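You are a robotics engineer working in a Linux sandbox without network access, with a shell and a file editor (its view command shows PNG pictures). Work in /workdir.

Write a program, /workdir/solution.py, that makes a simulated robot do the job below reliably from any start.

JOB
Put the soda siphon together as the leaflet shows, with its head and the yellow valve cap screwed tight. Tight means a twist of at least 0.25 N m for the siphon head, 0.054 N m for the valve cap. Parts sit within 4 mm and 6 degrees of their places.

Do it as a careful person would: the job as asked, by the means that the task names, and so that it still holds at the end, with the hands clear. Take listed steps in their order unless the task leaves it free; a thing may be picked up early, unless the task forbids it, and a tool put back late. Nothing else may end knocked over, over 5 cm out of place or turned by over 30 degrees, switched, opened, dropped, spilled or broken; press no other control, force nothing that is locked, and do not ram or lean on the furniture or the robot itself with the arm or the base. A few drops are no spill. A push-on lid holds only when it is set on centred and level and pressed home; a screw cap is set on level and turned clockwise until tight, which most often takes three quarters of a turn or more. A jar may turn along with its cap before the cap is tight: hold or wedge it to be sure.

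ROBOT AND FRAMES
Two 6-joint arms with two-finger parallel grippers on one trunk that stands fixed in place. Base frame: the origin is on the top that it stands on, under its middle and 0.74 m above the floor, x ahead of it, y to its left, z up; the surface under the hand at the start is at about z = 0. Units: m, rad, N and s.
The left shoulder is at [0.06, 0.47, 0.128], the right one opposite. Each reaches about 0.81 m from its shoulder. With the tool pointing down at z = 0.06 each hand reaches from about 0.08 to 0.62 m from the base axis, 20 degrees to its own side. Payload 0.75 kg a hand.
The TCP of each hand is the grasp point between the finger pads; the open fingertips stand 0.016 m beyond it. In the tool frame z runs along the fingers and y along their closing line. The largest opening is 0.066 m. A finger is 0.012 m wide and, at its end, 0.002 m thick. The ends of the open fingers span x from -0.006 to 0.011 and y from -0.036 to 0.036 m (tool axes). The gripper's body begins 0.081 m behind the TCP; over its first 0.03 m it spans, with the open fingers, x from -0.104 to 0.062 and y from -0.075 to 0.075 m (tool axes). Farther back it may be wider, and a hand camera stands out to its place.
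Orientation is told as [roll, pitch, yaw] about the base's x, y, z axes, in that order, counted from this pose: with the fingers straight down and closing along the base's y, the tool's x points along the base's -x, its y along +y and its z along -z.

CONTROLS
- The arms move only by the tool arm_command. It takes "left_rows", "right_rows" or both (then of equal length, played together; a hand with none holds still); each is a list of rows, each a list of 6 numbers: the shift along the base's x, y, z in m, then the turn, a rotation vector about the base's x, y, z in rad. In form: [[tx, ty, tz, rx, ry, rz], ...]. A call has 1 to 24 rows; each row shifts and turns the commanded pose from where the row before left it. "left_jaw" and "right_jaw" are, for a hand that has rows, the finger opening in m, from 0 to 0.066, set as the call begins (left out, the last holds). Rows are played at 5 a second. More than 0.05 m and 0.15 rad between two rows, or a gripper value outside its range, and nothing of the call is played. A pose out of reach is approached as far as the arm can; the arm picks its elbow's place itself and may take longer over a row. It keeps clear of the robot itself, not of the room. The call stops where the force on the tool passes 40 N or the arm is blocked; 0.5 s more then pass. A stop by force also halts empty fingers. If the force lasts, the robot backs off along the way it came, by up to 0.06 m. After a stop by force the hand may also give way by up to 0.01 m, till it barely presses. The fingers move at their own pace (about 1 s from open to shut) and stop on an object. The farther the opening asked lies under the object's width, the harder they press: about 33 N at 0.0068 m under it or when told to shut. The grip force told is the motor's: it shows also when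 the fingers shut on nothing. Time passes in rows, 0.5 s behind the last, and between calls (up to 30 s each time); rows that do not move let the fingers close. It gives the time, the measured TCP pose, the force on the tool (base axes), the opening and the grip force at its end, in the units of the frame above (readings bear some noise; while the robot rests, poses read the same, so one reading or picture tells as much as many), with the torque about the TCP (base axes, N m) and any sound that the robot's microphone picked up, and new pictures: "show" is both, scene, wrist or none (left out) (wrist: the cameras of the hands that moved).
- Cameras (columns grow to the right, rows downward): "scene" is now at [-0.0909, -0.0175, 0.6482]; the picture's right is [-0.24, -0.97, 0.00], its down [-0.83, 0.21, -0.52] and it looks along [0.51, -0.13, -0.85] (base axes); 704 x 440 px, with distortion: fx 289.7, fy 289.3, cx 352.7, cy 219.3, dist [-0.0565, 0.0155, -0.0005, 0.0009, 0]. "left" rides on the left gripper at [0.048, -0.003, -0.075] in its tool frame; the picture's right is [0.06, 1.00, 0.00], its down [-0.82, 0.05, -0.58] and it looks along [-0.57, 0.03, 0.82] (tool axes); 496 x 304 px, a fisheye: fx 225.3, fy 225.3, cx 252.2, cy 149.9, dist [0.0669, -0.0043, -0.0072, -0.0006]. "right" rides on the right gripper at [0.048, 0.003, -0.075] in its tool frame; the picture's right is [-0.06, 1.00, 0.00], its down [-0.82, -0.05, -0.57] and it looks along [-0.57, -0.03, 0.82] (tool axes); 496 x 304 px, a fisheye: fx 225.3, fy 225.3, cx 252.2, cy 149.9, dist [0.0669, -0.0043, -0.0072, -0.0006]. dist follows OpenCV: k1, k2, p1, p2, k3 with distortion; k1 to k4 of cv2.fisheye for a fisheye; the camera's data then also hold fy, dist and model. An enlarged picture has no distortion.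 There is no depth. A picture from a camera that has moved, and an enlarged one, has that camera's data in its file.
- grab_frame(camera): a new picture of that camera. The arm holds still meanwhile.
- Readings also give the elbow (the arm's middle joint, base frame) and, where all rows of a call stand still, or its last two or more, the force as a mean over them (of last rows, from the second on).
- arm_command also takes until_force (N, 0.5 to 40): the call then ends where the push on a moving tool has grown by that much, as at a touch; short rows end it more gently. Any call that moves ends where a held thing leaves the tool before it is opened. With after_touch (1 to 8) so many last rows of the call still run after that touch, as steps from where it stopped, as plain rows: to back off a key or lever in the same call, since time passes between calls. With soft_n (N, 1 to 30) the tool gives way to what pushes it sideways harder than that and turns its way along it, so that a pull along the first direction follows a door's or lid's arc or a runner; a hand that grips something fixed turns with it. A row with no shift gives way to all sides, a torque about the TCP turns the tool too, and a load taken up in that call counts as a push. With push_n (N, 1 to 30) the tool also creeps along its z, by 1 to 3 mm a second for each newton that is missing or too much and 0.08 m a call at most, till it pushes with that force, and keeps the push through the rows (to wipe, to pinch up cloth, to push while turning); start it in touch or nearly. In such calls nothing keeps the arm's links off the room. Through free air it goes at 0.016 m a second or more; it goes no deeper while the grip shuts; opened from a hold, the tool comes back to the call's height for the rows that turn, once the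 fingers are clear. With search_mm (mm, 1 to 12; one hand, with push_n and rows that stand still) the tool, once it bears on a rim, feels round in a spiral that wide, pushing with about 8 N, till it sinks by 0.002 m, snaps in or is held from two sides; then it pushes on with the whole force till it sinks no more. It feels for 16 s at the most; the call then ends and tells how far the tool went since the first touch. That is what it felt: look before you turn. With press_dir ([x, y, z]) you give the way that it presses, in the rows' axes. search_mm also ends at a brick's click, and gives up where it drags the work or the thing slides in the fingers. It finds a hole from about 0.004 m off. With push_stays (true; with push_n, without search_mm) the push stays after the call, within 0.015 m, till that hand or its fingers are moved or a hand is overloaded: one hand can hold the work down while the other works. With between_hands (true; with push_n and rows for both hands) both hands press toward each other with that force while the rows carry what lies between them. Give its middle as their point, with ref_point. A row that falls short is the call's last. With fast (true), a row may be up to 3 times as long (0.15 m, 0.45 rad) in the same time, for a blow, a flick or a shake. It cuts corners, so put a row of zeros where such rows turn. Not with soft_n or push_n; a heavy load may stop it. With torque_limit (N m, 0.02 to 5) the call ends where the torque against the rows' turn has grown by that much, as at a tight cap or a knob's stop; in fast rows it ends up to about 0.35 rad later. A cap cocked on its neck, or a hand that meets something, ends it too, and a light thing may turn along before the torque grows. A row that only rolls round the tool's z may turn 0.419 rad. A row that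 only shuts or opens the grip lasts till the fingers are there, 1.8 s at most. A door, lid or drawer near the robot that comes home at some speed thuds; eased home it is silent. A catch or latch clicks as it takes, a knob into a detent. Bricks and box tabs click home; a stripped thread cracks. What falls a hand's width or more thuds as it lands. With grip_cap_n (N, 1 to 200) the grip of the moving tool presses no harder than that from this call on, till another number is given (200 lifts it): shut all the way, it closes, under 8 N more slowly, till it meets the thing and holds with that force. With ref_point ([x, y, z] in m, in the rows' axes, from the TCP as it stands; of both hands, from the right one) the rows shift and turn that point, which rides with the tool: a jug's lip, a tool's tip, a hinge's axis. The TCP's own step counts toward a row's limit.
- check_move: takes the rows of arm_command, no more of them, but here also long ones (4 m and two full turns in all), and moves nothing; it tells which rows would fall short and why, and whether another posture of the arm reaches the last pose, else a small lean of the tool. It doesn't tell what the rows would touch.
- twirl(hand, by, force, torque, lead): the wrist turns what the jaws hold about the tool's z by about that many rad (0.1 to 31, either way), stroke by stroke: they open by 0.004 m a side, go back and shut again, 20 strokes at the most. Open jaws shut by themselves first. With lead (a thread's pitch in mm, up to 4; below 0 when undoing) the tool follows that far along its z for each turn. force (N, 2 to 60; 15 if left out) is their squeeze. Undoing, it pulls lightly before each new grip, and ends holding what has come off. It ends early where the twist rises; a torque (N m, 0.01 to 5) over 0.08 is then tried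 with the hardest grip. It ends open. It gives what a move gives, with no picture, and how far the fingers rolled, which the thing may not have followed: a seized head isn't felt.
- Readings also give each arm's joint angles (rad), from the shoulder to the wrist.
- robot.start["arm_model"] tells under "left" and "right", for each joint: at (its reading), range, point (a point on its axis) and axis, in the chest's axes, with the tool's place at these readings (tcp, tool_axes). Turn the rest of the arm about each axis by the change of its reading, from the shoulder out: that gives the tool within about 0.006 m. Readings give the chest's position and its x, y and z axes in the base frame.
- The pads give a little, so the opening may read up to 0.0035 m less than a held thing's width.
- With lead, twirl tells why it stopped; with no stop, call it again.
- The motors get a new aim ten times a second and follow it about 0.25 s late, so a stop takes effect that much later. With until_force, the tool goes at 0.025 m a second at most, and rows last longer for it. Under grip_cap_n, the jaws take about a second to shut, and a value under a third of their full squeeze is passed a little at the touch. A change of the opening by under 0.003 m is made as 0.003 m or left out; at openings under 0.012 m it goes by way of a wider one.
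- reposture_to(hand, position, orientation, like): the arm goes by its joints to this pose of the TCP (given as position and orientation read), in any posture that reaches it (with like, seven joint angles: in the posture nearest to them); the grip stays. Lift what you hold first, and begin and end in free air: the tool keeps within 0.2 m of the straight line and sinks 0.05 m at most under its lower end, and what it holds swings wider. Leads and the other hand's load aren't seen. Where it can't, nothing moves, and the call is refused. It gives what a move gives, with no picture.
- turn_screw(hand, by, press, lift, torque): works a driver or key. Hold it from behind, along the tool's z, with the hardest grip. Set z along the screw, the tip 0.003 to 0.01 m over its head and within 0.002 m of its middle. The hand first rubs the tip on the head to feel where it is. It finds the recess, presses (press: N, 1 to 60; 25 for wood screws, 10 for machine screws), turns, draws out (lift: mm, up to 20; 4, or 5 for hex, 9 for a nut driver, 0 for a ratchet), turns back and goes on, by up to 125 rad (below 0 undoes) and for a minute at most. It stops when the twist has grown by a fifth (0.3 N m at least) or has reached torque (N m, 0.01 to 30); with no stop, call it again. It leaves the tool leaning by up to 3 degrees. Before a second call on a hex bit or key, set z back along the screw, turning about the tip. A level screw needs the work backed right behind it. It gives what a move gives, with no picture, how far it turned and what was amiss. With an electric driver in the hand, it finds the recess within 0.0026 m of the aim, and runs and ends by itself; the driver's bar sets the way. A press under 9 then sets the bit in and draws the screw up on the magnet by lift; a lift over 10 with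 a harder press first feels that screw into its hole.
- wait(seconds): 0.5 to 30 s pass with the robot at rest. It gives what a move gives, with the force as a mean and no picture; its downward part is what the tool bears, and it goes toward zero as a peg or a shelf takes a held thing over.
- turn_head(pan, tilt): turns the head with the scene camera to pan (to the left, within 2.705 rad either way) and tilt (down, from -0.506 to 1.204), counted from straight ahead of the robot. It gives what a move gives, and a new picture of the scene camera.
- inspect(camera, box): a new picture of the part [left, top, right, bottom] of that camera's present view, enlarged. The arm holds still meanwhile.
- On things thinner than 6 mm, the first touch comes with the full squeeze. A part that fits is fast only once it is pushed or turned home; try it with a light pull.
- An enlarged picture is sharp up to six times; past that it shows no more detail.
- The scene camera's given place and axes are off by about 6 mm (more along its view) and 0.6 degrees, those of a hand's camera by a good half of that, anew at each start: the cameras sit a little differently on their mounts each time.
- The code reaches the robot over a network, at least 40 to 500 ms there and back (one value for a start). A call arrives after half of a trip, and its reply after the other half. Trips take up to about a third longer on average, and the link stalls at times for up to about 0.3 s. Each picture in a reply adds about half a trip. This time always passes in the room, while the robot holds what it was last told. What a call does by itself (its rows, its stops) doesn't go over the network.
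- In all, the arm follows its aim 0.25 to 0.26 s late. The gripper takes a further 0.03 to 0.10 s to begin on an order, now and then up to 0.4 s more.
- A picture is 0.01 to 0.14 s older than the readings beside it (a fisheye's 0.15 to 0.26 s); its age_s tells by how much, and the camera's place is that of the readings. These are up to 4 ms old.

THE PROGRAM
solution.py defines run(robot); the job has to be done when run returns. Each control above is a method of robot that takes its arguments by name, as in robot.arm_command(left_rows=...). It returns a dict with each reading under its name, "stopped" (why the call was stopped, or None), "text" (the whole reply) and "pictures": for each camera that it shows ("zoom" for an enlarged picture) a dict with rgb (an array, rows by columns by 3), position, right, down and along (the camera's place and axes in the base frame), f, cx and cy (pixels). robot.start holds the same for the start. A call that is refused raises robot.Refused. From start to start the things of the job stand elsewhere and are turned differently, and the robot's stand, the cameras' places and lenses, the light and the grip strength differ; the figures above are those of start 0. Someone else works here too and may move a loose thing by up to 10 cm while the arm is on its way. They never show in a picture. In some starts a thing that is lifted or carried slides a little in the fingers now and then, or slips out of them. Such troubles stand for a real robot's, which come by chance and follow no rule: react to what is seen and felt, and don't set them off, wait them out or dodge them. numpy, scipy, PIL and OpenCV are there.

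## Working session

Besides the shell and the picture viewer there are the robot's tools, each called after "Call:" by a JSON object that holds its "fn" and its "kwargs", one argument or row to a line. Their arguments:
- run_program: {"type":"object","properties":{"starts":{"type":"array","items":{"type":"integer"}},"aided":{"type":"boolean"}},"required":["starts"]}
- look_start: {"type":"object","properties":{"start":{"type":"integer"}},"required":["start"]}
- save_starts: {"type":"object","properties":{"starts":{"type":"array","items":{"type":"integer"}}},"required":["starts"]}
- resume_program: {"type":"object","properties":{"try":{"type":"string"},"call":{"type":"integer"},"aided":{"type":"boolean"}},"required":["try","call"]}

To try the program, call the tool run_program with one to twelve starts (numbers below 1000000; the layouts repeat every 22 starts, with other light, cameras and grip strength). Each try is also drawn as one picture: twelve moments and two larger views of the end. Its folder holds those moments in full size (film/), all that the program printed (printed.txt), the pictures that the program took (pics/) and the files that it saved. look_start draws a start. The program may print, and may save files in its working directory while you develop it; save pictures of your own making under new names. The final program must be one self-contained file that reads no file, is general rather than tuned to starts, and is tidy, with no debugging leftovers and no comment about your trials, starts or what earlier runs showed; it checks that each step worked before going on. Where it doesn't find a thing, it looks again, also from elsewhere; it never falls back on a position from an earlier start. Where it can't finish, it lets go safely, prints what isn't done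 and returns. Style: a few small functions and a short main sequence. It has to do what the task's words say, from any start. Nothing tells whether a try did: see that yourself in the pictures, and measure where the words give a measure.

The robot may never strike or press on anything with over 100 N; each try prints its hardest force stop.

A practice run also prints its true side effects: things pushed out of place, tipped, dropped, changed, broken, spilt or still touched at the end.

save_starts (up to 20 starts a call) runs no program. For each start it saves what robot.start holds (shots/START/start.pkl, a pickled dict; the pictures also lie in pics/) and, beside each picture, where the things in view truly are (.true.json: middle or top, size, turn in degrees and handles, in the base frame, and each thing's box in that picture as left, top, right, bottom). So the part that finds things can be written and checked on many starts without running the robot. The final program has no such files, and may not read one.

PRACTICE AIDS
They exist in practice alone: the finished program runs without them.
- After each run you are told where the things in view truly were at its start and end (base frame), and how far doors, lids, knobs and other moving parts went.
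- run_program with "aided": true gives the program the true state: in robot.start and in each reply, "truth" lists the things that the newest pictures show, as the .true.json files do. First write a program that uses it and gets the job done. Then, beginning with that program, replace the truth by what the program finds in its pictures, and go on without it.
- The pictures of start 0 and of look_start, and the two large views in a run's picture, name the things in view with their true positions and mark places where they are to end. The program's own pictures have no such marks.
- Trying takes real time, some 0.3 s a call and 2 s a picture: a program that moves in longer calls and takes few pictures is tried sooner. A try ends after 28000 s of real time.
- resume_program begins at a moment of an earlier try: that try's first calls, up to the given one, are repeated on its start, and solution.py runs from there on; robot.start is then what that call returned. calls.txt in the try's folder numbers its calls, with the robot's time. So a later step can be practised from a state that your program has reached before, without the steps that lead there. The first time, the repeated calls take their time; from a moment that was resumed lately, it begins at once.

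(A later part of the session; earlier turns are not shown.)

```bash
cd /workdir && cat src/e_job.py
```

```text
# ---------------------------------------------------------------- taking and placing

TILTS = -0.7, -0.45, -0.2, 0., 0.25, 0.5, 0.75, 0.95  # the tilts of the tool that the table allows
SIDEWAYS = 1.2, 1.4, 1.6, -1.2, -1.4, -1.6, -1.8  # tilts of the tool against the axis of a part that lies
DETOUR = 18  # the cost of putting a part down and taking it anew

# A way to take a part: the tool's pose in the part's frame, the height at which it holds the part,
# and whether the part can go on to its seat like that.
Grip = namedtuple('Grip', 'cost arm pose hold proper')


def grip_pose(part, hold, axes):
    """The tool's pose in the part's frame."""
    return Pose(axes, hold*Z - axes @ part.pad)


def backed(pose, distance):
    return pose.moved(distance*(0.2*Z - pose.z))


def seat_of(part, below):
    """Where a part's origin belongs, on the axis of a thing below it."""
    return below.pose((part.seat - below.level)*Z)


def rise(part):
    return part.pose.p[2] - part.seat


def overreach(cell, places):
    """By how much a bottle at these places would be too far for the right hand to work on its top."""
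    return norm((places - cell.right.shoulder)[..., :2]) - 0.435


def can_turn(cell, arm, part, grip):
    """Whether an arm can screw a part on with that grip."""
    return part.pitch > 0 and arm is cell.right and grip.z[2] < -0.985 and overreach(cell, cell.bottle.pose.p) < 0.003


def placing(cell, arm, part, below, grip):
    """The best way round to hold a part over its seat: its cost, and the part's pose on the seat."""
    seats, obstacles = [Pose(rotation(spin*Z), seat_of(part, below)) for spin in SPINS], cell.obstacles(arm, [part], False)
    costs = sum(cell.awkward(arm.bare(part.width), [seat.moved(lift*Z) @ grip for seat in seats], obstacles)
                for lift in (last_lift(part, grip(part.pad)[2]) + 0.005, part.entry + 0.015))
    if can_turn(cell, arm, part, grip):
        costs += [2*abs(arm.solve(seat @ grip)[5] + STROKE) for seat in seats]
    return costs.min(), seats[costs.argmin()]


def last_lift(part, hold):
    """The height over its seat at which a part is let go: more, where the fingers are under the face that it sits on."""
    return part.lifts[-1] if hold > -0.005 else 0.016 - hold


def proper_grips(cell, arm, part, below):
    """Grips with which a part can go on to its seat; with nothing named below it, grips to work it where it is."""
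    upright = part.up[2] > 0.9
    hold, tilts = (part.hold, part.tilts) if part.up[2] > 0.5 else (part.flank, SIDEWAYS)
    for rank, tilt in enumerate(tilts[:1 if part.pitch and not below else None]):
        grips, cost = [grip_pose(part, hold, tool_axes(spin, tilt)) for spin in SPINS], 0.3*rank
        if below and not can_turn(cell, arm, part, grips[0]):
            cost += placing(cell, arm, part, below, grips[0])[0] + (20*upright if part.pitch else 6*(arm is cell.right))
        for spin, grip in zip(SPINS, grips):
            at_lever = 32*np.sin(spin)**4 + 2*np.sin(spin)**2 if hold == part.hold and not part.shape.round else 0
            if upright or part.pose.R[2] @ grip.z < -0.55:
                yield Grip(cost + at_lever, arm, grip, hold, True)


def makeshift_grips(arm, part):
    """Grips from above that serve to move a part to a free place, and to turn it to one of its resting tilts."""
    uprights = np.array([tool_axes(0, tilt)[2] for tilt in TILTS])
    for (rank, hold), spin, tilt, lean in product(enumerate(part.holds), SPINS, TILTS, (0, -0.3, 0.3)):
        axes = part.pose.R.T @ tool_axes(spin, tilt) @ rotation(lean*X)
        missing, skew = part.unrest(uprights @ axes[2]).min(), abs(axes[2, 1])
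        span = np.max(np.minimum(np.abs(part.shape.corners - [0, hold]), 0.035) @ [np.sqrt(abs(1 - skew**2)), skew])
        cost = DETOUR*(1 + part.detours) + rank + 20*missing + 10*skew**2 + 1000*max(span - part.opening/2 + 0.002, 0)
        yield Grip(cost, arm, grip_pose(part, hold, axes), hold, False)


def rated(cell, part, grips):
    """One arm's grips, each lifted clear of what the part rests on, and with the cost of getting there added."""
    arm, floor, poses, costs = grips[0].arm, part.pose.p[2] - part.depth(part.pose.R[2]), [], []
    for grip in grips:
        pose = part.pose @ grip.pose
        lift = max(floor + 0.0015 + abs(pose.R[2, 1])*part.opening/2 - pose(FINGER[:4]*MM)[:, 2].min(), 0)
        snagged = sum(squeeze(norm(pose.p - snag.p)/0.04 + norm((pose.R - snag.R).ravel()), 1, 1) for snag in cell.snags)
        poses.append(pose.moved(lift*Z))
        costs.append(grip.cost + 30*pose.R[2, 1]**2 + 800*lift + 30*snagged)
    obstacles = cell.obstacles(arm, [part], with_other=part is cell.bottle)
    costs += sum(cell.awkward(arm.bare(part.opening), [backed(pose, back) for pose in poses], obstacles) for back in (0, .03, .06))
    return [grip._replace(cost=cost, pose=part.pose.inv() @ pose) for grip, cost, pose in zip(grips, costs, poses)]


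def choose_grip(cell, arms, part, below=None):
    """The best proper grip for any of these arms, unless a loose part is so hard to take that a makeshift one pays."""
    proper = [grips for arm in arms if (grips := [*proper_grips(cell, arm, part, below)])]
    least = min((grip.cost for grips in proper for grip in grips), default=0)
    options = [grip._replace(cost=grip.cost - least) for grips in proper for grip in rated(cell, part, grips)]
    if part.holds and part.is_loose() and all(grip.cost > DETOUR for grip in options):
        options += [grip for arm in arms for grip in rated(cell, part, [*makeshift_grips(arm, part)])]
    return min(options, key=lambda grip: grip.cost)


def look(cell, cameras, thing, points, radius):
    """Looks for a thing where it is expected and, failing that, all around there."""
    if not any(cell.observe(cameras, [thing], points, radius, afresh) for afresh in (False, True)):
        raise Setback(f'the {thing.name} is not where it was seen')


def look_at(cell, arm, part):
    points = part.pose(np.outer([part.held, min(part.shape.height - 0.015, part.held + 0.045)], Z))
    look(cell, [arm.camera], part, points, min(part.shape.radius + 0.014, 0.033))


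def grasp(cell, part, grip):
    """Closes in on a part under the hand's camera and takes hold of it. A grip that fails is remembered as a snag."""
    arm, part.held = grip.arm, grip.hold
    cell.snags.append(part.pose @ grip.pose)
    arm.jaws(part.opening)
    cell.travel(arm, backed(part.pose @ grip.pose, 0.065 if part.pose.p[2] < 0.25 else 0.028))
    for back, step in ((0.025, 7*MM), (0., 3*MM), (0., 3*MM)):
        look_at(cell, arm, part)
        if arm.glide(backed(part.pose @ grip.pose, back), step=step, give=6*MM + step) > 0.01:
            raise Setback(f'the hand does not get to the {part.name}')
    clamp(arm, part, 0.84*part.width if grip.hold == part.hold else EMPTY)
    cell.snags.pop()


def clamp(arm, part, least):
    arm.jaws(0., grip_cap_n=part.force)
    if arm.width < least:
        raise Setback(f'the fingers missed the {part.name}')


def let_go(arm, part, distance):
    arm.jaws(min(OPEN, arm.width + 0.019))
    arm.load, part.squash = None, np.eye(3)
    arm.move(backed(arm.pose, distance))


def fetch(cell, part, below):
    """Lifts a part from where it is; gives the arm that has it."""
    if part.parent in cell.arms:
        return part.parent
    grip = choose_grip(cell, cell.arms, part, below)
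    if part.is_loose() and (part.pitch or grip.cost > 10) and make_room(cell, part):
        grip = choose_grip(cell, cell.arms, part, below)
    if grip.cost > 150:
        cell.dead_ends += 1
        raise Setback(f'no hand can get at the {part.name}')
    arm, depth = grip.arm, part.entry - rise(part) if part.parent else part.sunk + part.depth(Z)
    cell.park(cell.other(arm))
    grasp(cell, part, grip)
    part.put(part.pose, arm)
    if part.name == 'sealing ring':
        part.squash = np.eye(3) - min(1 - (arm.width + 0.0004)/0.035, 0.2)*np.outer(part.local.R[1], part.local.R[1])
    arm.load, part.sunk, part.handled = part, -1., True
    if arm.glide(arm.pose.moved((max(depth, 0) + 0.015)*Z), step=5*MM, give=0.015) > 0.007:
        raise Setback(f'the {part.name} does not come up')
    seen = attempt(look_at, cell, arm, part)
    if not grip.proper:
        put_down(cell, arm)
    if not (seen and grip.proper):
        raise Setback(f'the {part.name} has to be taken anew')
    return arm


def put_down(cell, arm):
    """Lowers the part in the hand onto a free place till it touches, as near to a resting tilt as the hand allows:
    the first time close by, after that toward the other arm."""
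    part, grip, obstacles = arm.load, arm.load.local.inv(), cell.obstacles(arm)
    rests = [Pose(R, part.depth(R[2])*Z) for R in (tool_axes(0, tilt) @ part.local.R for tilt in np.arange(-1.2, 1.2, 0.03))]
    rest = min(rests, key=lambda pose: part.unrest(pose.z[2]) - 100*min(*placed(pose @ grip, HAND_BALLS) @ [0, 0, 1, -1], 0))
    places = np.repeat([*product(np.arange(0.1, 0.4, 0.04), np.arange(-0.32, 0.33, 0.04), [0])], 18, axis=0)
    poses = [Pose(rotation(spin*Z), place) @ rest @ grip for place, spin in zip(places, np.resize(SPINS[::2], len(places)))]
    costs = sum(cell.awkward(arm, [pose.moved(lift*Z) for pose in poses], obstacles) for lift in (0.015, 0.06))
    costs += 30*squeeze(gaps(np.c_[places, 0*costs], cell.clutter([part])), 0.13, 2)
    costs += 15*norm(places - cell.other(arm).shoulder) if part.detours else 3*norm(places - part.pose.p)
    part.detours += 1
    cell.travel(arm, poses[costs.argmin()].moved(0.06*Z))
    arm.glide(poses[costs.argmin()].moved(-0.006*Z), step=4*MM, give=6*MM)
    part.put(None)
    let_go(arm, part, 0.05)


def watch(cell, arm, hand, tilt):
    """Sets an arm's camera to look at the bottle's neck from the side, clear of the other hand at that pose."""
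    other = cell.other(arm)
    obstacles = np.vstack([cell.obstacles(arm), other.balls(other.solve(hand)[None])[0]])
    poses = [Pose(tool_axes(spin, tilt), cell.bottle.pose.p + 0.28*Z) for spin in SPINS]
    poses = [pose.moved(-0.12*unit(pose.z*[1, 1, 0])) for pose in poses]
    arm.jaws(OPEN)
    cell.travel(arm, poses[np.argmin(cell.awkward(arm, poses, obstacles) + [0.3*abs(pose.z @ hand.z - 0.5) for pose in poses])])
    look(cell, [arm.camera], cell.bottle, cell.bottle.pose([0.2*Z]), 0.05)


def look_around(cell, part, below):
    """Looks from all sides at a held part and at where it is to go in."""
    mouth = seat_of(part, below) + (part.entry - part.depth(Z))*Z
    for afresh in False, True:
        seen = cell.observe(cell.cameras, [cell.bottle, part], [mouth - 0.015*Z, mouth + 0.025*Z], 0.035, afresh)
        if part in seen and seen & {below, cell.bottle} or rise(part) < part.entry:
            return
    raise Setback(f'the cameras do not show the {part.name} over the {below.name}')


def lined_up(cell, part, below, lift):
    """The tool's pose for a held part at lift over its seat."""
    return part.upright(seat_of(part, below if part.entry - lift < 0.03 else cell.bottle) + lift*Z) @ part.local.inv()


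def check_way_up(cell, part):
    """Tells from above which way up a part is held: as it lay, its two ends may have looked alike."""
    flipped = part.pose @ Pose(rotation(np.pi*X), part.shape.height*Z)
    if view := cell.scene.zoom(part.pose([0*Z]), 0.04):
        same, other = (search(view, cell.subject(cell.scene, part).at(pose), 3*MM, 0.04) for pose in (part.pose, flipped))
        if other.score > SURE and richer(same, other) is other:
            part.put(flipped, part.parent)
            part.held = part.shape.height - part.held


def set_on(cell, arm, part, below):
    """Carries the held part to the bottle and lowers it into its place, watched by the other hand's camera."""
    grip, last = part.local.inv(), last_lift(part, part.held)
    seat = placing(cell, arm, part, below, grip)[1]
    cell.travel(arm, seat.moved((part.entry + (0.016 if part.pitch else 0.03))*Z) @ grip)
    watch(cell, cell.other(arm), seat @ grip, -1.9 if part.pitch else 0.7)
    look_at(cell, arm, part)
    look_around(cell, part, below)
    arm.move(lined_up(cell, part, below, part.entry + 0.012))
    look_around(cell, part, below)
    for lift in (part.entry + 0.006, *part.lifts[:-1], last, last, last):
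        step = (3 if part.entry - lift < 0.02 or part.pitch else 6)*MM
        arm.glide(lined_up(cell, part, below, lift), part.local(-min(part.entry, lift)*Z), step, 3*MM + step)
        look_around(cell, part, below)
        if rise(part) < min(last + 0.007, part.entry - 0.0015):
            return
    if part.up[2] < 0.9:
        check_way_up(cell, part)
    raise Setback(f'the {part.name} does not go down into its place')


def expect_seated(cell, part, below):
    part.up, part.squash = Z, np.eye(3)
    part.put(part.upright(seat_of(part, below)), cell.bottle)


def shows_on_bottle(cell, part):
    looks = (cell.observe(cell.cameras, [cell.bottle], part.pose([0*Z]), 0.04, afresh) for afresh in (False, True))
    return any(part in seen and rise(part) > -0.0026 for seen in looks)


def is_seated(cell, part):
    error = part.pose - part.upright(seat_of(part, cell.bottle))
    return norm(error[:3]*[1, 1, 1.4]) < 0.0036 and norm(error[3:]) < 0.08


def stack(cell, part, below):
    arm = fetch(cell, part, below)
    set_on(cell, arm, part, below)
    expect_seated(cell, part, below)
    let_go(arm, part, 0.04)


# ---------------------------------------------------------------- screwing

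STROKE = 2.8


def hold_bottle(cell, shift=0*Z):
    """Takes the bottle's neck in the left hand, in a way that also suits after that shift."""
    grips = [*proper_grips(cell, cell.left, cell.bottle, None)]
    for way in shift, -shift:
        cell.shift_bottle(way)
        grips = rated(cell, cell.bottle, grips)
    grasp(cell, cell.bottle, min(grips, key=lambda grip: grip.cost))


def make_room(cell, part):
    """If need be, carries the bottle to a free place close by where a hand can get at a loose part or else where
    the right hand can work on the bottle's top; gives whether it did."""
    bottle, arm = cell.bottle, cell.left
    shifts = np.array(sorted(product(*[np.linspace(-0.15, 0.15, 61)]*2, [0]), key=norm))
    places, loose = bottle.pose.p + shifts, cell.clutter([thing for thing in cell.things if thing is bottle or thing.parent])
    fault = overreach(cell, places) if part.parent else 0.133 - norm((places - part.pose.p)[:, :2])
    room = [gaps(np.c_[places - back*shifts + 0.03*Z, 0*fault + 0.046], loose) for back in (0, 0.5)]
    costs = 30*np.maximum(fault + 0.012, 0) + 6*norm(shifts) + (places[:, 0] < 0.125) + (room[0] < 0.02) + 3*(np.minimum(*room) < 0)
    shift = shifts[costs.argmin()]
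    if fault[0] < 0 or not shift.any():
        return False
    cell.park(cell.right)
    hold_bottle(cell, shift)
    start = arm.pose
    arm.glide(start.moved(0.01*Z), give=0.03)
    arm.glide(start.moved(0.01*Z + shift), step=5*MM, give=0.03)
    arm.glide(start.moved(shift - 0.001*Z))
    cell.shift_bottle(shift)
    let_go(arm, bottle, 0.06)
    return True


def wind_back(arm, part):
    """Lets go of a threaded part, turns the hand back as far as it can, over a lever if there is one, and grips anew."""
    start = Pose(rotation(arc(arm.pose.z, -Z)) @ arm.pose.R, part.pose.p + (part.hold + part.pad[2])*Z)
    angles = np.linspace(arm.q[5] + STROKE, -1, 70)
    angle = next(a for a in angles if part.shape.round or abs(part.pose.R[:, 0] @ start.R @ rotation(-a*Z) @ Y) < 0.5)
    goal = start @ Pose(rotation(-angle*Z))
    arm.jaws(min(OPEN, part.width + 0.018))
    if not part.shape.round:
        arm.move(start.moved(0.052*Z), 0.012)
    arm.roll(-angle, 0.125)
    if not part.shape.round:
        arm.move(goal.moved(0.008*Z), 0.012)
    arm.glide(goal)
    clamp(arm, part, 0.84*part.width)


def twist(arm):
    return arm.reply[arm.side + '_wrist_torque'][2]


def is_sliding(arm, part):
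    return arm.width < part.width - 0.0035


def pull_tight(arm, part):
    """Goes on turning in small steps, and a few more once it is tight, unless the twist is ample or the fingers slide;
    gives whether it got tight."""
    twists, peak, steps = [0, 0, 0], 0, 24
    while steps and arm.aim[5] < STROKE + 0.15 and peak < part.ample and not is_sliding(arm, part):
        arm.drive([arm.aim + np.r_[np.zeros(5), 0.007 + 0.04*part.ample]]*2)
        twists.append(twist(arm))
        peak = max(peak, np.mean(twists[-3:]))
        steps = min(steps - 1, 4) if peak >= part.tight else steps - 1
    return peak >= part.tight


def stroke(arm, part):
    """Turns a threaded part as far as the wrist goes; gives whether it got tight."""
    while (angle := min(STROKE - arm.aim[5], 1.9)) > 0.01:
        free = arm.roll(angle, 0.08, part.pitch*angle/(2*np.pi), torque_limit=0.03 + 0.3*part.ample)
        if (not free or twist(arm) > 0.1 + 0.2*part.ample) and pull_tight(arm, part):
            return True
        if is_sliding(arm, part):
            raise Setback(f'the fingers slid off the {part.name}')
    return False


def tighten(cell, arm, part, below):
    for count in range(10):
        if count or norm(arc(arm.pose.z, -Z)) > 0.06:
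            wind_back(arm, part)
        angle, height, held = arm.q[5], rise(part), arm.pose.inv() @ part.pose
        part.wound = stroke(arm, part)
        height = 0 if part.wound else max(height - part.pitch*(arm.q[5] - angle)/(2*np.pi), 0)
        cell.shift_bottle((arm.pose(held.p) - seat_of(part, below))*[1, 1, 0])
        part.put(part.at(arm.pose @ held).upright(seat_of(part, below) + height*Z), cell.bottle)
        if part.wound:
            return
    raise Setback(f'the {part.name} does not get tight')


def start_thread(cell, part, below):
    """Sets a threaded part on its thread; gives whether the hand still holds it and can turn it."""
    arm = fetch(cell, part, below)
    ready = can_turn(cell, arm, part, part.local.inv())
    set_on(cell, arm, part, below)
    arm.load, part.up = None, Z
    part.put(part.pose, cell.bottle)
    if not ready:
        let_go(arm, part, 0.05)
    return ready


def screw(cell, part, below):
    arm, part.wound = cell.right, False
    if part.parent is cell.bottle or not start_thread(cell, part, below):
        make_room(cell, part)
        cell.park(cell.left)
        grasp(cell, part, choose_grip(cell, [arm], part))
    hold_bottle(cell)
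    tighten(cell, arm, part, below)
    let_go(arm, part, 0.02 if part.shape.round else 0.055)
    let_go(cell.left, cell.bottle, 0.07)


# ---------------------------------------------------------------- finding things, and getting over setbacks

def attempt(action, cell, *arguments):
    """Does something; gives whether it went through."""
    try:
        action(cell, *arguments)
        return True
    except (Setback, cell.robot.Refused) as setback:
        print(f'Setback: {setback}.')
        return False


def get_ready(cell):
    for arm in cell.arms:
        arm.move(Pose(DOWN, arm.pose.p - 0.03*X + 0.03*np.sign(arm.shoulder[1])*Y), 0.02)
        cell.park(arm)
        arm.calibrate()


def back_off(cell):
    """Gets both hands clear of everything; a part that is still held stays in the hand."""
    reply = cell.robot.wait(seconds=2)
    for arm in cell.right, cell.left:
        arm.read(reply)
        if (part := arm.load) and arm.width < EMPTY:
            arm.load, over_bottle = None, norm((part.pose.p - cell.bottle.pose.p)[:2]) < 0.08
            expect_seated(cell, part, cell.bottle)
            if not over_bottle:
                part.put(None)
        if arm.load:
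            arm.glide(arm.pose.moved(np.clip(part.seat + part.entry + 0.012 - part.pose.p[2], 0, part.entry + 0.012)*Z), step=6*MM)
        elif gaps(np.r_[arm.pose.p, 0][None], cell.obstacles(arm))[0] < 0.012:
            arm.jaws(OPEN)
            arm.move(backed(arm.pose, 0.04))
    for arm in cell.arms:
        cell.park(arm)


def clear_hands(cell):
    back_off(cell)
    for arm in cell.arms:
        if arm.load:
            put_down(cell, arm)
            cell.park(arm)


def seek(cell, thing):
    for arm, spin in product(cell.arms, (0, 1.5, -1.5)):
        if not arm.load:
            arm.jaws(OPEN)
            cell.travel(arm, Pose(tool_axes(spin, 0), [0.15, 0.55*arm.shoulder[1], 0.3]))
            found = cell.locate(arm.camera, thing)
            cell.park(arm)
            if found:
                return
    cell.dead_ends += 1
    raise Setback(f'the {thing.name} is nowhere to be seen')


def find(cell, thing):
    """Looks for a thing on the table with the scene camera; gives whether it was found."""
    stayed = thing.pose and cell.observe([cell.scene], [thing], thing.pose([thing.mark[0]*Z]), 2*thing.mark[1], True)
    return stayed or cell.locate(cell.scene, thing)


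def find_on_bottle(cell, part, below):
    """Looks from two sides whether a part is on the bottle, however it is turned there; if not, it counts as lost."""
    for arm, tilt in (cell.left, -1.9), (cell.right, 0.7):
        expect_seated(cell, part, below)
        if not part.shape.round and (view := cell.scene.zoom(part.pose([0.04*Z]), 0.07)):
            trials = [scatter(view, part.at(part.pose.moved(0.003*Z, spin*Z)), 0.01, 0, 4, 2) for spin in SPINS]
            part.put(part.at(max(sum(trials, []), key=lambda trial: trial[0])[1]).upright(part.pose.p), cell.bottle)
        watch(cell, arm, cell.other(arm).pose, tilt)
        shown = shows_on_bottle(cell, part)
        cell.park(arm)
        if shown:
            return
    part.put(None)


def survey(cell, part, below):
    """Starts over: finds everything anew and frees the hands, unless the part is well held and has had but few misses."""
    held = part.parent in cell.arms and part.parent.width > EMPTY
    part.misses = part.misses + 1 if held else 0
    (clear_hands if held and (part.misses > 3 or not attempt(look_at, cell, part.parent, part)) else back_off)(cell)
    if not find(cell, cell.bottle):
        seek(cell, cell.bottle)
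    if part.parent is cell.bottle:
        find_on_bottle(cell, part, below)
    for thing in sorted(cell.things[1:], key=lambda thing: -thing.level - thing.shape.height):
        if not (thing.parent or find(cell, thing)) and thing is part:
            seek(cell, part)
    cell.place_block()


def fit_part(cell, part, below, afresh):
    if afresh or not (cell.bottle.pose and part.pose):
        survey(cell, part, below)
    if part.pitch and not part.wound or part.parent is not cell.bottle or not is_seated(cell, part):
        (screw if part.pitch else stack)(cell, part, below)
    if not (shows_on_bottle(cell, part) and is_seated(cell, part)):
        raise Setback(f'the {part.name} is not seen in its place')
    part.level, part.fitted, part.tracked = part.seat, True, False


def run(robot):
    cell = Cell(robot)
    bottle, sleeve, ring, tube, head, cap = cell.things
    any(attempt(get_ready, cell) for _ in range(2))
    for part, below in (sleeve, bottle), (ring, sleeve), (tube, ring), (head, bottle), (cap, head):
        if not any(attempt(fit_part, cell, part, below, number > 0) for number in range(10) if cell.dead_ends < 2):
            print('Not fitted:', ', '.join(thing.name for thing in cell.things[1:] if not thing.fitted))
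            break
    any(attempt(clear_hands, cell) for _ in range(2))
```

```bash
cd /workdir && cat src/d_cell.py
```

```text
# ---------------------------------------------------------------- the things of the job

def column(heights, radius):
    return [(0, 0, z, radius) for z in heights]


SPOUT = (-21, 0, 46.8), (-36, 0, 48.8), (-43, 0, 47), (-48.2, 0, 40.3), (-54, 0, 26)

# What a thing is like. Lengths are in its own frame, whose origin is the middle of the face that it sits on.
#   shape, balls: its outline, and balls (mm) that cover it
#   level, sunk, slot: the height of its origin as it stands ready, the height under which the drying block hides it,
#       and its place along that block
#   falls, rests: how else it may come to lie, as its tilt and its roll about its own axis (degrees),
#       and the tilts in which it may be put down
#   tint, mark: its colour, and the height and radius of the patch that shows it
#   pad, hold, width, force, tilts: the point of the tool that takes it, at what height, how wide it is there,
#       how hard it may be squeezed, and the tilts of the tool that suit
#   flank, holds: the height at which it is taken when it lies, and the heights that serve only to put it down again
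#   seat, entry, lifts: the height of its place in the siphon, how far over that it first meets the part below,
#       and the heights over that place by which it is lowered
#   pitch, tight, ample: for a threaded part, its thread's pitch, the twist as read (the wrist's friction included)
#       at which it is tight, and the one that it is turned to as long as the fingers hold
KINDS = {
    'bottle': dict(
        shape=Shape([(0, 0), (46, 0, 'cs'), (46, 15, 'cs'), (46, 134.5, 's'), (42, 146, 's'), (35.3, 154, 's'),
                     (22, 172, 's'), (18.6, 180, 's'), (18.5, 186, 'cs'), (18.5, 209), (19, 209, 's'), (19, 220),
                     (18, 222, 'c'), (15, 222, 'c'), (13.5, 220.5, 'c'), (13.5, 170), (0, 170)]),
        balls=column((12, 40, 68, 96, 122), 49) + column((160,), 32) + column((190, 210), 20),
        tint=(-1, 0, 1), mark=(0.11, 0.045), pad=(0, 0, 0.006), hold=0.186, width=0.037, tilts=(-1.57, -1.65, -1.5)),
    'neck sleeve': dict(
        shape=Shape([(9.4, -48), (9.4, -50, 'c'), (11.8, -50), (12.8, -49, 'cs'), (12.8, 0), (17.5, 0, 'cs'), (17.5, 5, 'c'),
                     (10.6, 5, 'c'), (9.4, 3.8, 'c'), (9.4, -50)]),
        balls=column((-5,), 18) + column((-35,), 15), level=0.056, sunk=-0.022, slot=0.07,
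        falls=[(84.5, 0), (0, 0), (180, 0)], rests=(84.5, 0), tint=(-0.5, 0, 1), mark=(0.005, 0.0175),
        pad=(0.002, 0, 0.009), hold=0.0025, width=0.035, flank=-0.018, holds=(-0.0225, -0.01, -0.04),
        tilts=(0.6, 0.5, 0.7, 0.8, 0.9), seat=0.222, entry=0.05, lifts=(0.038, 0.007)),
    'sealing ring': dict(
        shape=Shape([(4.7, 0), (4.7, -6, 'c'), (8.7, -6, 'c'), (8.7, 0), (17.5, 0, 'cs'), (17.5, 8, 'c'), (6.2, 8, 'c'),
                     (4.7, 6.5, 'c'), (4.7, 0)]),
        balls=column((4,), 18), level=0.034, sunk=0., slot=0., falls=[(0, 0), (180, 0), (90, 0)], rests=(0, 90),
        tint=(1, -1, 0), mark=(0.008, 0.0175), pad=(0.005, 0, 0.012), hold=0.007, width=0.034, force=8, holds=(0.003,),
        tilts=(0.5, 0.6, 0.7, 0.8), seat=0.227, entry=0.006, lifts=(0.002,)),
    'riser tube': dict(
        shape=Shape([(0, -190.5), (4, -190.5, 'cs'), (4, 0), (9, 0, 'cs'), (8.9, 13.5, 'c'), (2.5, 13.5, 'c'), (0, 13.5)]),
        balls=column(range(5, -190, -21), 10), level=0.1965, sunk=-0.1625, slot=-0.07,
        falls=[(88.5, 0), (80, 0), (101, 0), (113, 0)], rests=(88.5,), tint=(-0.6, 0, 1), mark=(0.011, 0.009),
        pad=(0.002, 0, 0.009), hold=0.007, width=0.018, holds=(-0.07, -0.02, -0.12, -0.17),
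        tilts=(0.9, 1.0, 1.1, 1.2, 1.3, 0.8, 0.7), seat=0.235, entry=0.1905, lifts=(0.178, 0.11, 0.04, 0.007)),
    'siphon head': dict(
        shape=Shape([(19.5, 0), (24.8, 0, 'cs'), (24.8, 29.2, 'c'), (21.5, 29.2, 'cs'), (21.5, 45, 'c'), (20.1, 52, 'o'),
                     (10.9, 60, 'c'), (4.9, 60, 's'), (4.9, 69.8), (3.9, 71, 'c'), (0, 71), (0, 42), (19.5, 42)],
                    bars=[*([(start, end, 5.4)] for start, end in zip(SPOUT, SPOUT[1:])),
                          [((21, y, z), (51, y, z2), 1.2) for y in (-5.7, 5.7) for z, z2 in ((47.5, 38.6), (51.7, 44))]]),
        balls=column((22, 50), 25) + [(42, 0, 46, 16), (-46, 0, 36, 18)],
        falls=[*product([102], (78, 94, 110, -78, -94, -110)), *product([130], (90, 112, -90, -112)), (52, 0), (151, 0), (155, 180)],
        rests=(0, 102), tint=(-1, 0, 0.7), mark=(0.035, 0.025), hold=0.014, width=0.0496, flank=0.021,
        holds=(0.022, 0.01, 0.066), tilts=(0., 0.6, 0.9), seat=0.2055, entry=0.044, lifts=(0.036, 0.02, 0.007),
        pitch=0.0025, tight=0.38, ample=0.47),
    'valve cap': dict(
        shape=Shape([(5, 14), (5, 1.2), (6.2, 0, 'c'), (9.85, 0, 'cs'), (9.9, 16.5, 'o'), (9.72, 17.22, 'o'), (9.21, 17.76, 'o'),
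                     (8.4, 18, 'o'), (0, 18), (0, 14), (5, 14)]),
        balls=column((10,), 12), falls=[(90, 0), (180, 0)], rests=(0, 90),
        tint=(0, 0.9, -1), mark=(0.012, 0.009), hold=0.008, width=0.02, force=22, holds=(0.009,),
        tilts=(0., 0.6, 0.9), seat=0.266, entry=0.011, lifts=(0.002,), pitch=0.00125, tight=0.15, ample=0.15)}


class Thing(Body):
    """A thing of the job. It rests with its direction `up` on top, or rides on a parent (a hand or the bottle).
    `held` is the height at which a hand has it or is about to take it; `wound` tells that it was felt to be tight."""

    level, up, falls, pad, force, holds, held, pitch = 0., Z, (), (0, 0, 0.012), 200, (), 0., 0.
    pose, parent, local, misses, detours = None, None, None, 0, 0
    tracked = handled = wound = fitted = False

    def __init__(self, name):
        vars(self).update(KINDS[name], name=name)
        self.opening, self.flank = min(OPEN, self.width + 0.031), KINDS[name].get('flank', self.hold)

    def put(self, pose, parent=None):
        """Takes it to be at that pose, or to be lost, and to ride on that parent."""
        self.pose, self.parent, self.local, self.tracked = pose, parent, parent and parent.pose.inv() @ pose, False

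    def follow(self):
        if self.parent:
            self.pose = self.parent.pose @ self.local

    def upright(self, position, up=Z):
        return Pose(self.pose.moved(turn=arc(self.pose.R @ up, Z)).R, position)

    def is_loose(self):
        """Whether it is neither in the drying block, nor in a hand, nor on the bottle."""
        return self.sunk == -1 and not self.parent

    def is_built_in(self):
        return self.fitted or self.name == 'bottle'

    def depth(self, up):
        """How far it reaches under its origin with that direction of its own on top."""
        return np.max(self.shape.corners @ [norm(up[:2]), -up[2]])

    def unrest(self, cosines):
        """How far each of the tilts with these cosines is from the nearest one in which it may be put down."""
        return np.abs(np.subtract.outer(np.arccos(0.999*cosines), np.radians(self.rests))).min(-1)

    def settle(self):
        """Sets it down on what it rests on, unless it may still be on its way."""
        if self.fitted or not self.parent:
            self.put(self.upright([*self.pose.p[:2], self.level], self.up), self.parent)

    def prior(self):
        """The covariance of its pose, in its own axes, before it is looked at."""
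        aside = MM if self.fitted else 6*MM
        play = self.play([aside, aside, 0.3*MM], 0.005, 0.3) + spread(0, norm(self.up[:2])*np.r_[.03, .03, .3])
        axes = np.kron(np.eye(2), self.pose.R)
        return axes.T @ (self.play(3*MM, 0.04, 0.12) if self.parent and not self.fitted else play) @ axes

    def twins(self, fallen):
        """Twins that stand as it stood at first, or that have fallen, in every turn, with their marks over the origin."""
        for tilt, roll in self.falls if fallen else [(0, 0)]:
            for spin in SPINS[:1 if self.shape.round and not tilt % 180 else None]:
                twin, R = copy(self), Rotation.from_euler('ZYZ', [spin, *np.radians([tilt, roll])]).as_matrix()
                twin.up, twin.sunk = R[2], -1. if fallen else KINDS[self.name].get('sunk', -1.)
                twin.level = self.depth(R[2]) if fallen else KINDS[self.name].get('level', 0.)
                yield twin.at(Pose(R, [*-self.mark[0]*R[:2, 2], twin.level]))


# ---------------------------------------------------------------- keeping track

SCENE_DOUBT, JOINT_DOUBT = spread(0.006, 0.01), np.diag(np.array([0.015, 0.03, 0.03, 0.04, 0.05, 0.04])**2)


class Tracker:
    """A Kalman filter over the scene camera's pose, the offsets of the arms' joints and each thing's pose on its parent."""

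    def __init__(self, scene, arms, things):
        self.scene, self.arms, self.things = scene, arms, things
        self.slots = {item: slice(6*i, 6*i + 6) for i, item in enumerate([scene, *arms, *things])}
        self.covariance = block_diag(SCENE_DOUBT, JOINT_DOUBT, JOINT_DOUBT, *np.zeros((len(things), 6, 6)))

    def loosen(self, item, covariance):
        self.covariance[self.slots[item], self.slots[item]] += covariance

    def age(self, cameras, things, afresh):
        """Allows for what may have shifted since the last look; afresh, for much more."""
        self.loosen(self.scene, SCENE_DOUBT*(0.05 if afresh and self.scene in cameras else 1e-4))
        for arm in self.arms:
            self.loosen(arm, JOINT_DOUBT*(0.3 if afresh and arm.camera in cameras else 3e-4 + 0.05*min(arm.travelled, 4)**0.5))
            arm.travelled = 0.
        for thing in (thing for thing in self.things if thing.pose):
            if not thing.tracked or afresh and thing in things:
                thing.follow()
                thing.settle()
                self.covariance[self.slots[thing]] = self.covariance[:, self.slots[thing]] = 0
                self.loosen(thing, thing.prior()*(3 if afresh and not thing.fitted else 1))
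            elif thing in things:
                self.loosen(thing, thing.prior()*(0.1 if thing.parent else 0.02))
            thing.tracked = True
        self.shift(np.zeros(len(self.covariance)))

    def shift(self, change):
        steps = {item: Pose(rotation(change[slot][3:]), change[slot][:3]) for item, slot in self.slots.items()}
        self.scene.pose = self.scene.pose @ steps[self.scene]
        for arm in self.arms:
            arm.offset = arm.offset + change[self.slots[arm]]
            arm.place()
        for thing in (thing for thing in self.things if thing.pose):
            thing.pose, thing.local = thing.pose @ steps[thing], thing.parent and thing.local @ steps[thing]
            thing.follow()

    def sway(self, item, point):
        """How a point that rides on a camera, an arm or a thing shifts and turns as the state changes."""
        rates = self.sway(item.parent, point) if getattr(item, 'parent', None) else np.zeros((6, len(self.covariance)))
        if item in self.arms:
            rates[:, self.slots[item]] = item.jacobian(item.joints, point)
        elif item in self.slots:
            rates[:, self.slots[item]] = np.kron(np.eye(2), item.pose.R)
            rates[:3, self.slots[item]][:, 3:] = np.cross(item.pose.R.T, point - item.pose.p).T
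        return rates

    def doubt(self, item, other, point):
        """How far, at worst, two items may be off against each other at a point."""
        rates = (self.sway(item, point) - self.sway(other, point))[:3]
        return 2.5*np.linalg.eigvalsh(rates @ self.covariance @ rates.T)[-1]**0.5

    def absorb(self, match):
        """Makes all poses agree with a match, unless it is too much at odds with them; gives whether it did."""
        view, thing, change = match.view, match.body, np.zeros(len(self.covariance))
        weights = match.weights/(6 + match.weights.sum()*(0.15*MM/view.scale(thing))**2)
        for _ in range(3):
            rates = view.rates(thing.pose(match.points), match.normals, thing.pose.p)
            rates = rates @ (self.sway(thing, thing.pose.p) - self.sway(view.eye, thing.pose.p))
            news, pull = misfit(match) + rates @ change, self.covariance @ rates.T*weights
            gain = np.linalg.solve(np.eye(len(change)) + pull @ rates, pull)
            self.shift(gain @ news - change)
            change = gain @ news
        if news*weights @ (news - rates @ change) > 25:
            self.shift(-change)
            return False
        self.covariance -= gain @ rates @ self.covariance
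        self.covariance = (self.covariance + self.covariance.T)/2
        return True


# ---------------------------------------------------------------- seeing and moving in the cell

SPINS = np.radians(np.arange(0, 360, 10))
MAST = [(0.01, 0, 0, 0.055), *((0.01 - 0.2*z, 0, z, 0.035) for z in np.arange(0.05, 0.6, 0.05))]
BASE = [(0, 0, 0.09, 0.065), (-0.11, 0, 0, 0.06), *((0.07*np.cos(a), 0.07*np.sin(a), z, 0.045) for a in SPINS[::4] for z in (0, 0.05))]
ROBOT = np.vstack([MAST, *(np.add(BASE, (0.06, y, 0, 0)) for y in (0.47, -0.47))])
LEAFLET = np.array([(0.25 + 0.5*z, y, z, 0.03) for y in np.arange(-0.65, -0.09, 0.05) for z in np.arange(0, 0.26, 0.05)])
TABLE_TOP = (0.2, 0, -1000, 1000)
BLOCK, BLOCK_SIZE = [*product(np.linspace(-92, 92, 9), (-27, 0, 27), [14], [20])], np.array([0.105, 0.04, 0.034])
BLOCK_HULL = Hull([*product((-102, 102), (-37, 37), (0, 31))])
BENDS = np.sin(np.pi*np.outer(np.linspace(0, 1, 40), range(1, 6)))/np.arange(1, 6)**1.5
ROWS_PER_RAD = np.array([14, 14, 12, 10, 10, 9])


def squeeze(margin, enough, power=4):
    return np.maximum(1 - margin/enough, 0)**power


def gaps(balls, obstacles):
    """How far each of the balls is from the nearest obstacle."""
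    lots = np.array_split(balls[..., :3].reshape(-1, 3), 1 + balls.size//2000)
    nearest = np.concatenate([(cdist(lot, obstacles[:, :3]) - obstacles[:, 3]).min(1) for lot in lots])
    return nearest.reshape(balls.shape[:-1]) - balls[..., 3]


class Cell:
    """The robot and what is known of the things before it."""

    def __init__(self, robot):
        self.robot, self.things = robot, [Thing(name) for name in KINDS]
        self.bottle, self.block, self.dice = self.things[0], Pose(p=-Z), np.random.default_rng(0)
        self.snags, self.dead_ends = [], 0
        self.left, self.right = self.arms = Arm(robot, 'left'), Arm(robot, 'right')
        self.scene = Camera(robot, 'scene', robot.turn_head(pan=0., tilt=1.15)['pictures']['scene'])
        self.cameras = self.left.camera, self.right.camera, self.scene
        self.tracker = Tracker(self.scene, self.arms, self.things)

    def other(self, arm):
        return self.left if arm.side == 'right' else self.right

    def shift_bottle(self, shift):
        self.bottle.put(self.bottle.pose.moved(shift))
        for thing in self.things:
            thing.follow()

    def place_block(self):
        """Lays the drying block under the parts that stand in it."""
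        racked = [thing for thing in self.things if thing.pose and thing.sunk > -1]
        if racked:
            x, y, _ = racked[0].pose.p - racked[-1].pose.p if len(racked) > 1 else self.block.R[:, 0]
            self.block = Pose(rotation(np.arctan2(y, x)*Z), racked[-1].pose.p*[1, 1, 0]) @ Pose(p=-racked[-1].slot*X)

    def subject(self, camera, thing):
        """The thing amid all that may hide it from the camera."""
        others = [(other.parent or other, other) for other in self.things if other is not thing and other.pose]
        others += [(arm, body) for arm in self.arms for body in arm.blockers()[:2 if arm.camera is camera else None]]
        others += [(self, Body(BLOCK_HULL, self.block))]
        group = None if thing.parent in self.arms and thing.parent.camera is camera else thing.parent or thing
        return thing.amid(*([body for owner, body in others if (owner is group) == mate] for mate in (False, True)))

    def observe(self, cameras, things, points, radius, afresh=False):
        """Looks at the points with each camera, for the things and for what is on the bottle along with that.

        The things that are hardest to mistake come first, and narrow the search for the rest. Gives those seen."""
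        reply, middle, seen = self.robot.wait(seconds=0.5), np.mean(points, 0), []
        for arm in self.arms:
            arm.read(reply)
        bottle, sleeve, ring, tube, head, cap = self.things
        order = (head, ring, bottle, tube, cap) if ring.parent is bottle else (head, ring, sleeve, bottle, tube, cap)
        things = [thing for thing in order if thing in things or thing.parent in things]
        self.tracker.age(cameras, things, afresh)
        views = [camera.zoom(np.array(points), radius + max(self.reach(camera, thing, middle) for thing in things)) for camera in cameras]
        for thing in things*2:
            matches = [self.sight(view, thing, middle) for view in views if view and (thing, view) not in seen]
            for match in sorted(matches, key=lambda match: -match.score):
                if match.score > LIKELY and self.tracker.absorb(match):
                    seen.append((thing, match.view))
        return {thing for thing, _ in seen}

    def reach(self, camera, thing, point):
        return np.clip(self.tracker.doubt(thing, camera, point), 3*MM, 0.028)

    def sight(self, view, thing, point):
        """The best match for a thing that is expected; it counts the less the wider the search had to be."""
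        reach = self.reach(view.eye, thing, point)
        match = search(view, self.subject(view.eye, thing), reach, (0.03 + 2.4*reach)*(2 if thing.parent else 1))
        return match._replace(body=thing, score=match.score - 4*reach)

    def grounded(self, twin, ray):
        """Slides a twin along a line of sight till it rests on the drying block or else on the table."""
        for twin.level in (twin.level + BLOCK_SIZE[2]*twin.is_loose(), twin.level):
            twin.pose = twin.pose.moved(ray*(twin.level - twin.pose.p[2])/ray[2])
            if np.all(np.abs(self.block.inv()(twin.pose(np.mean(twin.balls, 0)[2]*MM*Z))[:2]) < BLOCK_SIZE[:2]):
                break
        return twin

    def guesses(self, view, twins, spot):
        """The likeliest ways for any of the twins of a thing to rest around a spot, no two of them much alike."""
        trials = [(score, twin.at(pose)) for twin in twins
                  for score, pose in scatter(view, twin.at(twin.pose.moved(spot*[1, 1, 0])), 0.035, 0, 2, 4)]
        leaders = []
        for _, twin in sorted(trials, key=lambda trial: -trial[0]):
            if len(leaders) < 7 and all(norm(twin.up - other.up) > 0.05 or norm((twin.pose - other.pose)[3:]) > 2 for other in leaders):
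                leaders.append(twin)
        return [self.grounded(twin, twin.pose(twin.mark[0]*Z) - view.eye.pose.p) for twin in leaders]

    def spot(self, camera, twins, screens):
        """The best match for any of the twins of a thing on the patches of its colour."""
        best, thing, (height, radius) = NO_MATCH, twins[0], twins[0].mark
        spots = camera.patches(thing.tint, thing.pose(height*Z)[2], radius)
        for spot in [spot for spot in spots if not camera.screened(spot, screens)][:10]:
            if best.score < 0.6 and (view := camera.zoom(spot - np.outer([-1, 0, 1], max(height - 0.04, 0)*Z), radius + 0.045)):
                for twin in self.guesses(view, twins, spot):
                    if not camera.screened(twin.pose(height*Z), screens):
                        best = richer(best, marked(search(view, twin, 0.015, 0.08), height, radius))
        return best

    def propped(self, match):
        """From a match that half fits a fallen thing, one in which it leans on something, if that fits much better."""
        if 0.3 < match.score < 0.65:
            other = marked(search(match.view, match.body, 0.015, 0.3), *match.body.mark)
            if other.score > match.score + 0.15:
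                other.body.up, other.body.level, other.body.sunk = other.body.pose.R[2], other.body.pose.p[2], -1.
                return other
        return match

    def locate(self, camera, thing):
        """Looks for a thing as it stood at first and, where it may have fallen, lying; gives whether it was found."""
        screens = np.vstack([ROBOT[ROBOT[:, 2] < 0.38], *self.balls_of_things([thing])])*[1, 1, 1, 0.6]
        screens = np.vstack([screens, LEAFLET[LEAFLET[:, 1] < -0.22] + [0.1, 0, 0, 0.006]])
        subject = self.subject(camera, thing)
        best = self.spot(camera, [*subject.twins(False)], screens)
        if thing.falls and (thing.handled or best.score < SURE):
            best = self.propped(richer(best, self.spot(camera, [*subject.twins(True)], screens)))
        if best.score > SURE:
            thing.up, thing.level, thing.sunk = best.body.up, best.body.level, best.body.sunk
            thing.put(best.body.pose)
            self.tracker.age([], [thing], True)
            self.tracker.absorb(best._replace(body=thing))
        return best.score > SURE

    def balls_of_things(self, ignore):
        return [placed(thing.pose, thing.balls) for thing in self.things if thing.pose and thing not in ignore]

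    def clutter(self, ignore):
        """Balls that cover what stands on the table."""
        return np.vstack([ROBOT, LEAFLET, placed(self.block, BLOCK), *self.balls_of_things(ignore)])

    def obstacles(self, arm, ignore=(), with_other=True):
        other = self.other(arm)
        clutter = self.clutter([self.left.load, self.right.load, *ignore])
        return np.vstack([TABLE_TOP, clutter, *other.balls(other.joints[None])[:with_other]])

    def strain(self, arm, postures, obstacles):
        """How near each posture comes to obstacles, to the joints' limits, to a straight elbow or wrist and to
        a wrist over the waist, and how high and how near to the table's rear edge it holds a load."""
        upper, fore = postures[:, 1], postures[:, 1] + postures[:, 2]
        out = LINKS[1, 0]*np.cos(upper) + LINKS[1, 2]*np.sin(upper) + LINKS[2, 2]*np.sin(fore)
        room = np.c_[postures - arm.offset - LIMITS[0], LIMITS[1] - postures + arm.offset, postures[:, [2, 4]] - 0.2, 3*(out - 0.06)]
        balls = arm.balls(postures)
        gap, (x, _, z, _) = gaps(balls, obstacles), balls[:, -1].T
        risk = bool(arm.load)*z*(2*z + 8*np.maximum(0.13 - x, 0))
        return (3*squeeze(gap, 0.04) + 1000*np.maximum(-gap, 0)).sum(1) + 3*squeeze(room, 0.2).sum(1) + risk

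    def awkward(self, arm, poses, obstacles):
        """How ill each of the tool poses is suited for fine work."""
        q = np.array([arm.solve(pose) for pose in poses])
        wrists, fingers = (np.array([pose.p - back*pose.z for pose in poses]) - arm.shoulder for back in (0.2, 0.02))
        beyond = np.maximum(norm(wrists) - 0.6, 0) + np.maximum(0.147 - norm(fingers[:, :2]), 0)
        bends = 12*squeeze(q[:, 2], 1.2, 2) + 3*squeeze(q[:, 4], 0.6, 2) + 0.02*q[:, 3]**2 + 0.05*(q[:, 3] - arm.q[3])**2
        return self.strain(arm, q, obstacles) + bends + 2000*beyond

    def route(self, arm, end, obstacles):
        """Joint angles on a way to these: the straight one, bent by ever finer trials till it keeps clear."""
        straight, mean, size = np.linspace(arm.joints, end, len(BENDS)), np.zeros((5, 6)), np.full((5, 6), 0.6)
        for count in [400] + [100]*24:
            bends = self.dice.normal(mean, size, (count, 5, 6))
            bends[0] = mean
            routes = straight + BENDS @ bends
            strains = self.strain(arm, routes.reshape(-1, 6), obstacles).reshape(count, -1)
            costs = ((strains + 0.03)*norm(np.gradient(routes, axis=1)*ROWS_PER_RAD)).sum(1)
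            best = bends[np.argsort(costs)[:10]]
            mean, size = best.mean(0), 0.6*size + 0.4*best.std(0)
        return routes[costs.argmin()]

    def travel(self, arm, goal):
        obstacles = self.obstacles(arm)
        route = self.route(arm, arm.solve(goal), obstacles + [0, 0, 0, 0.008])
        room = gaps(arm.balls(route), obstacles).min(1)
        if room.min() < min(room[0], room[-1], 0.012) - 0.004:
            raise Setback(f'the {arm.side} arm finds no clear way')
        way = np.cumsum(norm(np.diff(route, axis=0, prepend=route[:1])*ROWS_PER_RAD))
        arm.follow(np.transpose([np.interp(eased(way[-1])*way[-1], way, angles) for angles in route.T]))
        if norm(arm.pose.p - goal.p) > 0.02:
            raise Setback(f'the {arm.side} arm does not reach its place')

    def park(self, arm):
        goal = Pose(tool_axes(0, -0.1), [0.27, 0.45, 0.27] if arm is self.left else [0.22, -0.45, 0.33])
        if norm(arm.pose.p - goal.p) > 0.03:
            self.travel(arm, goal)
```

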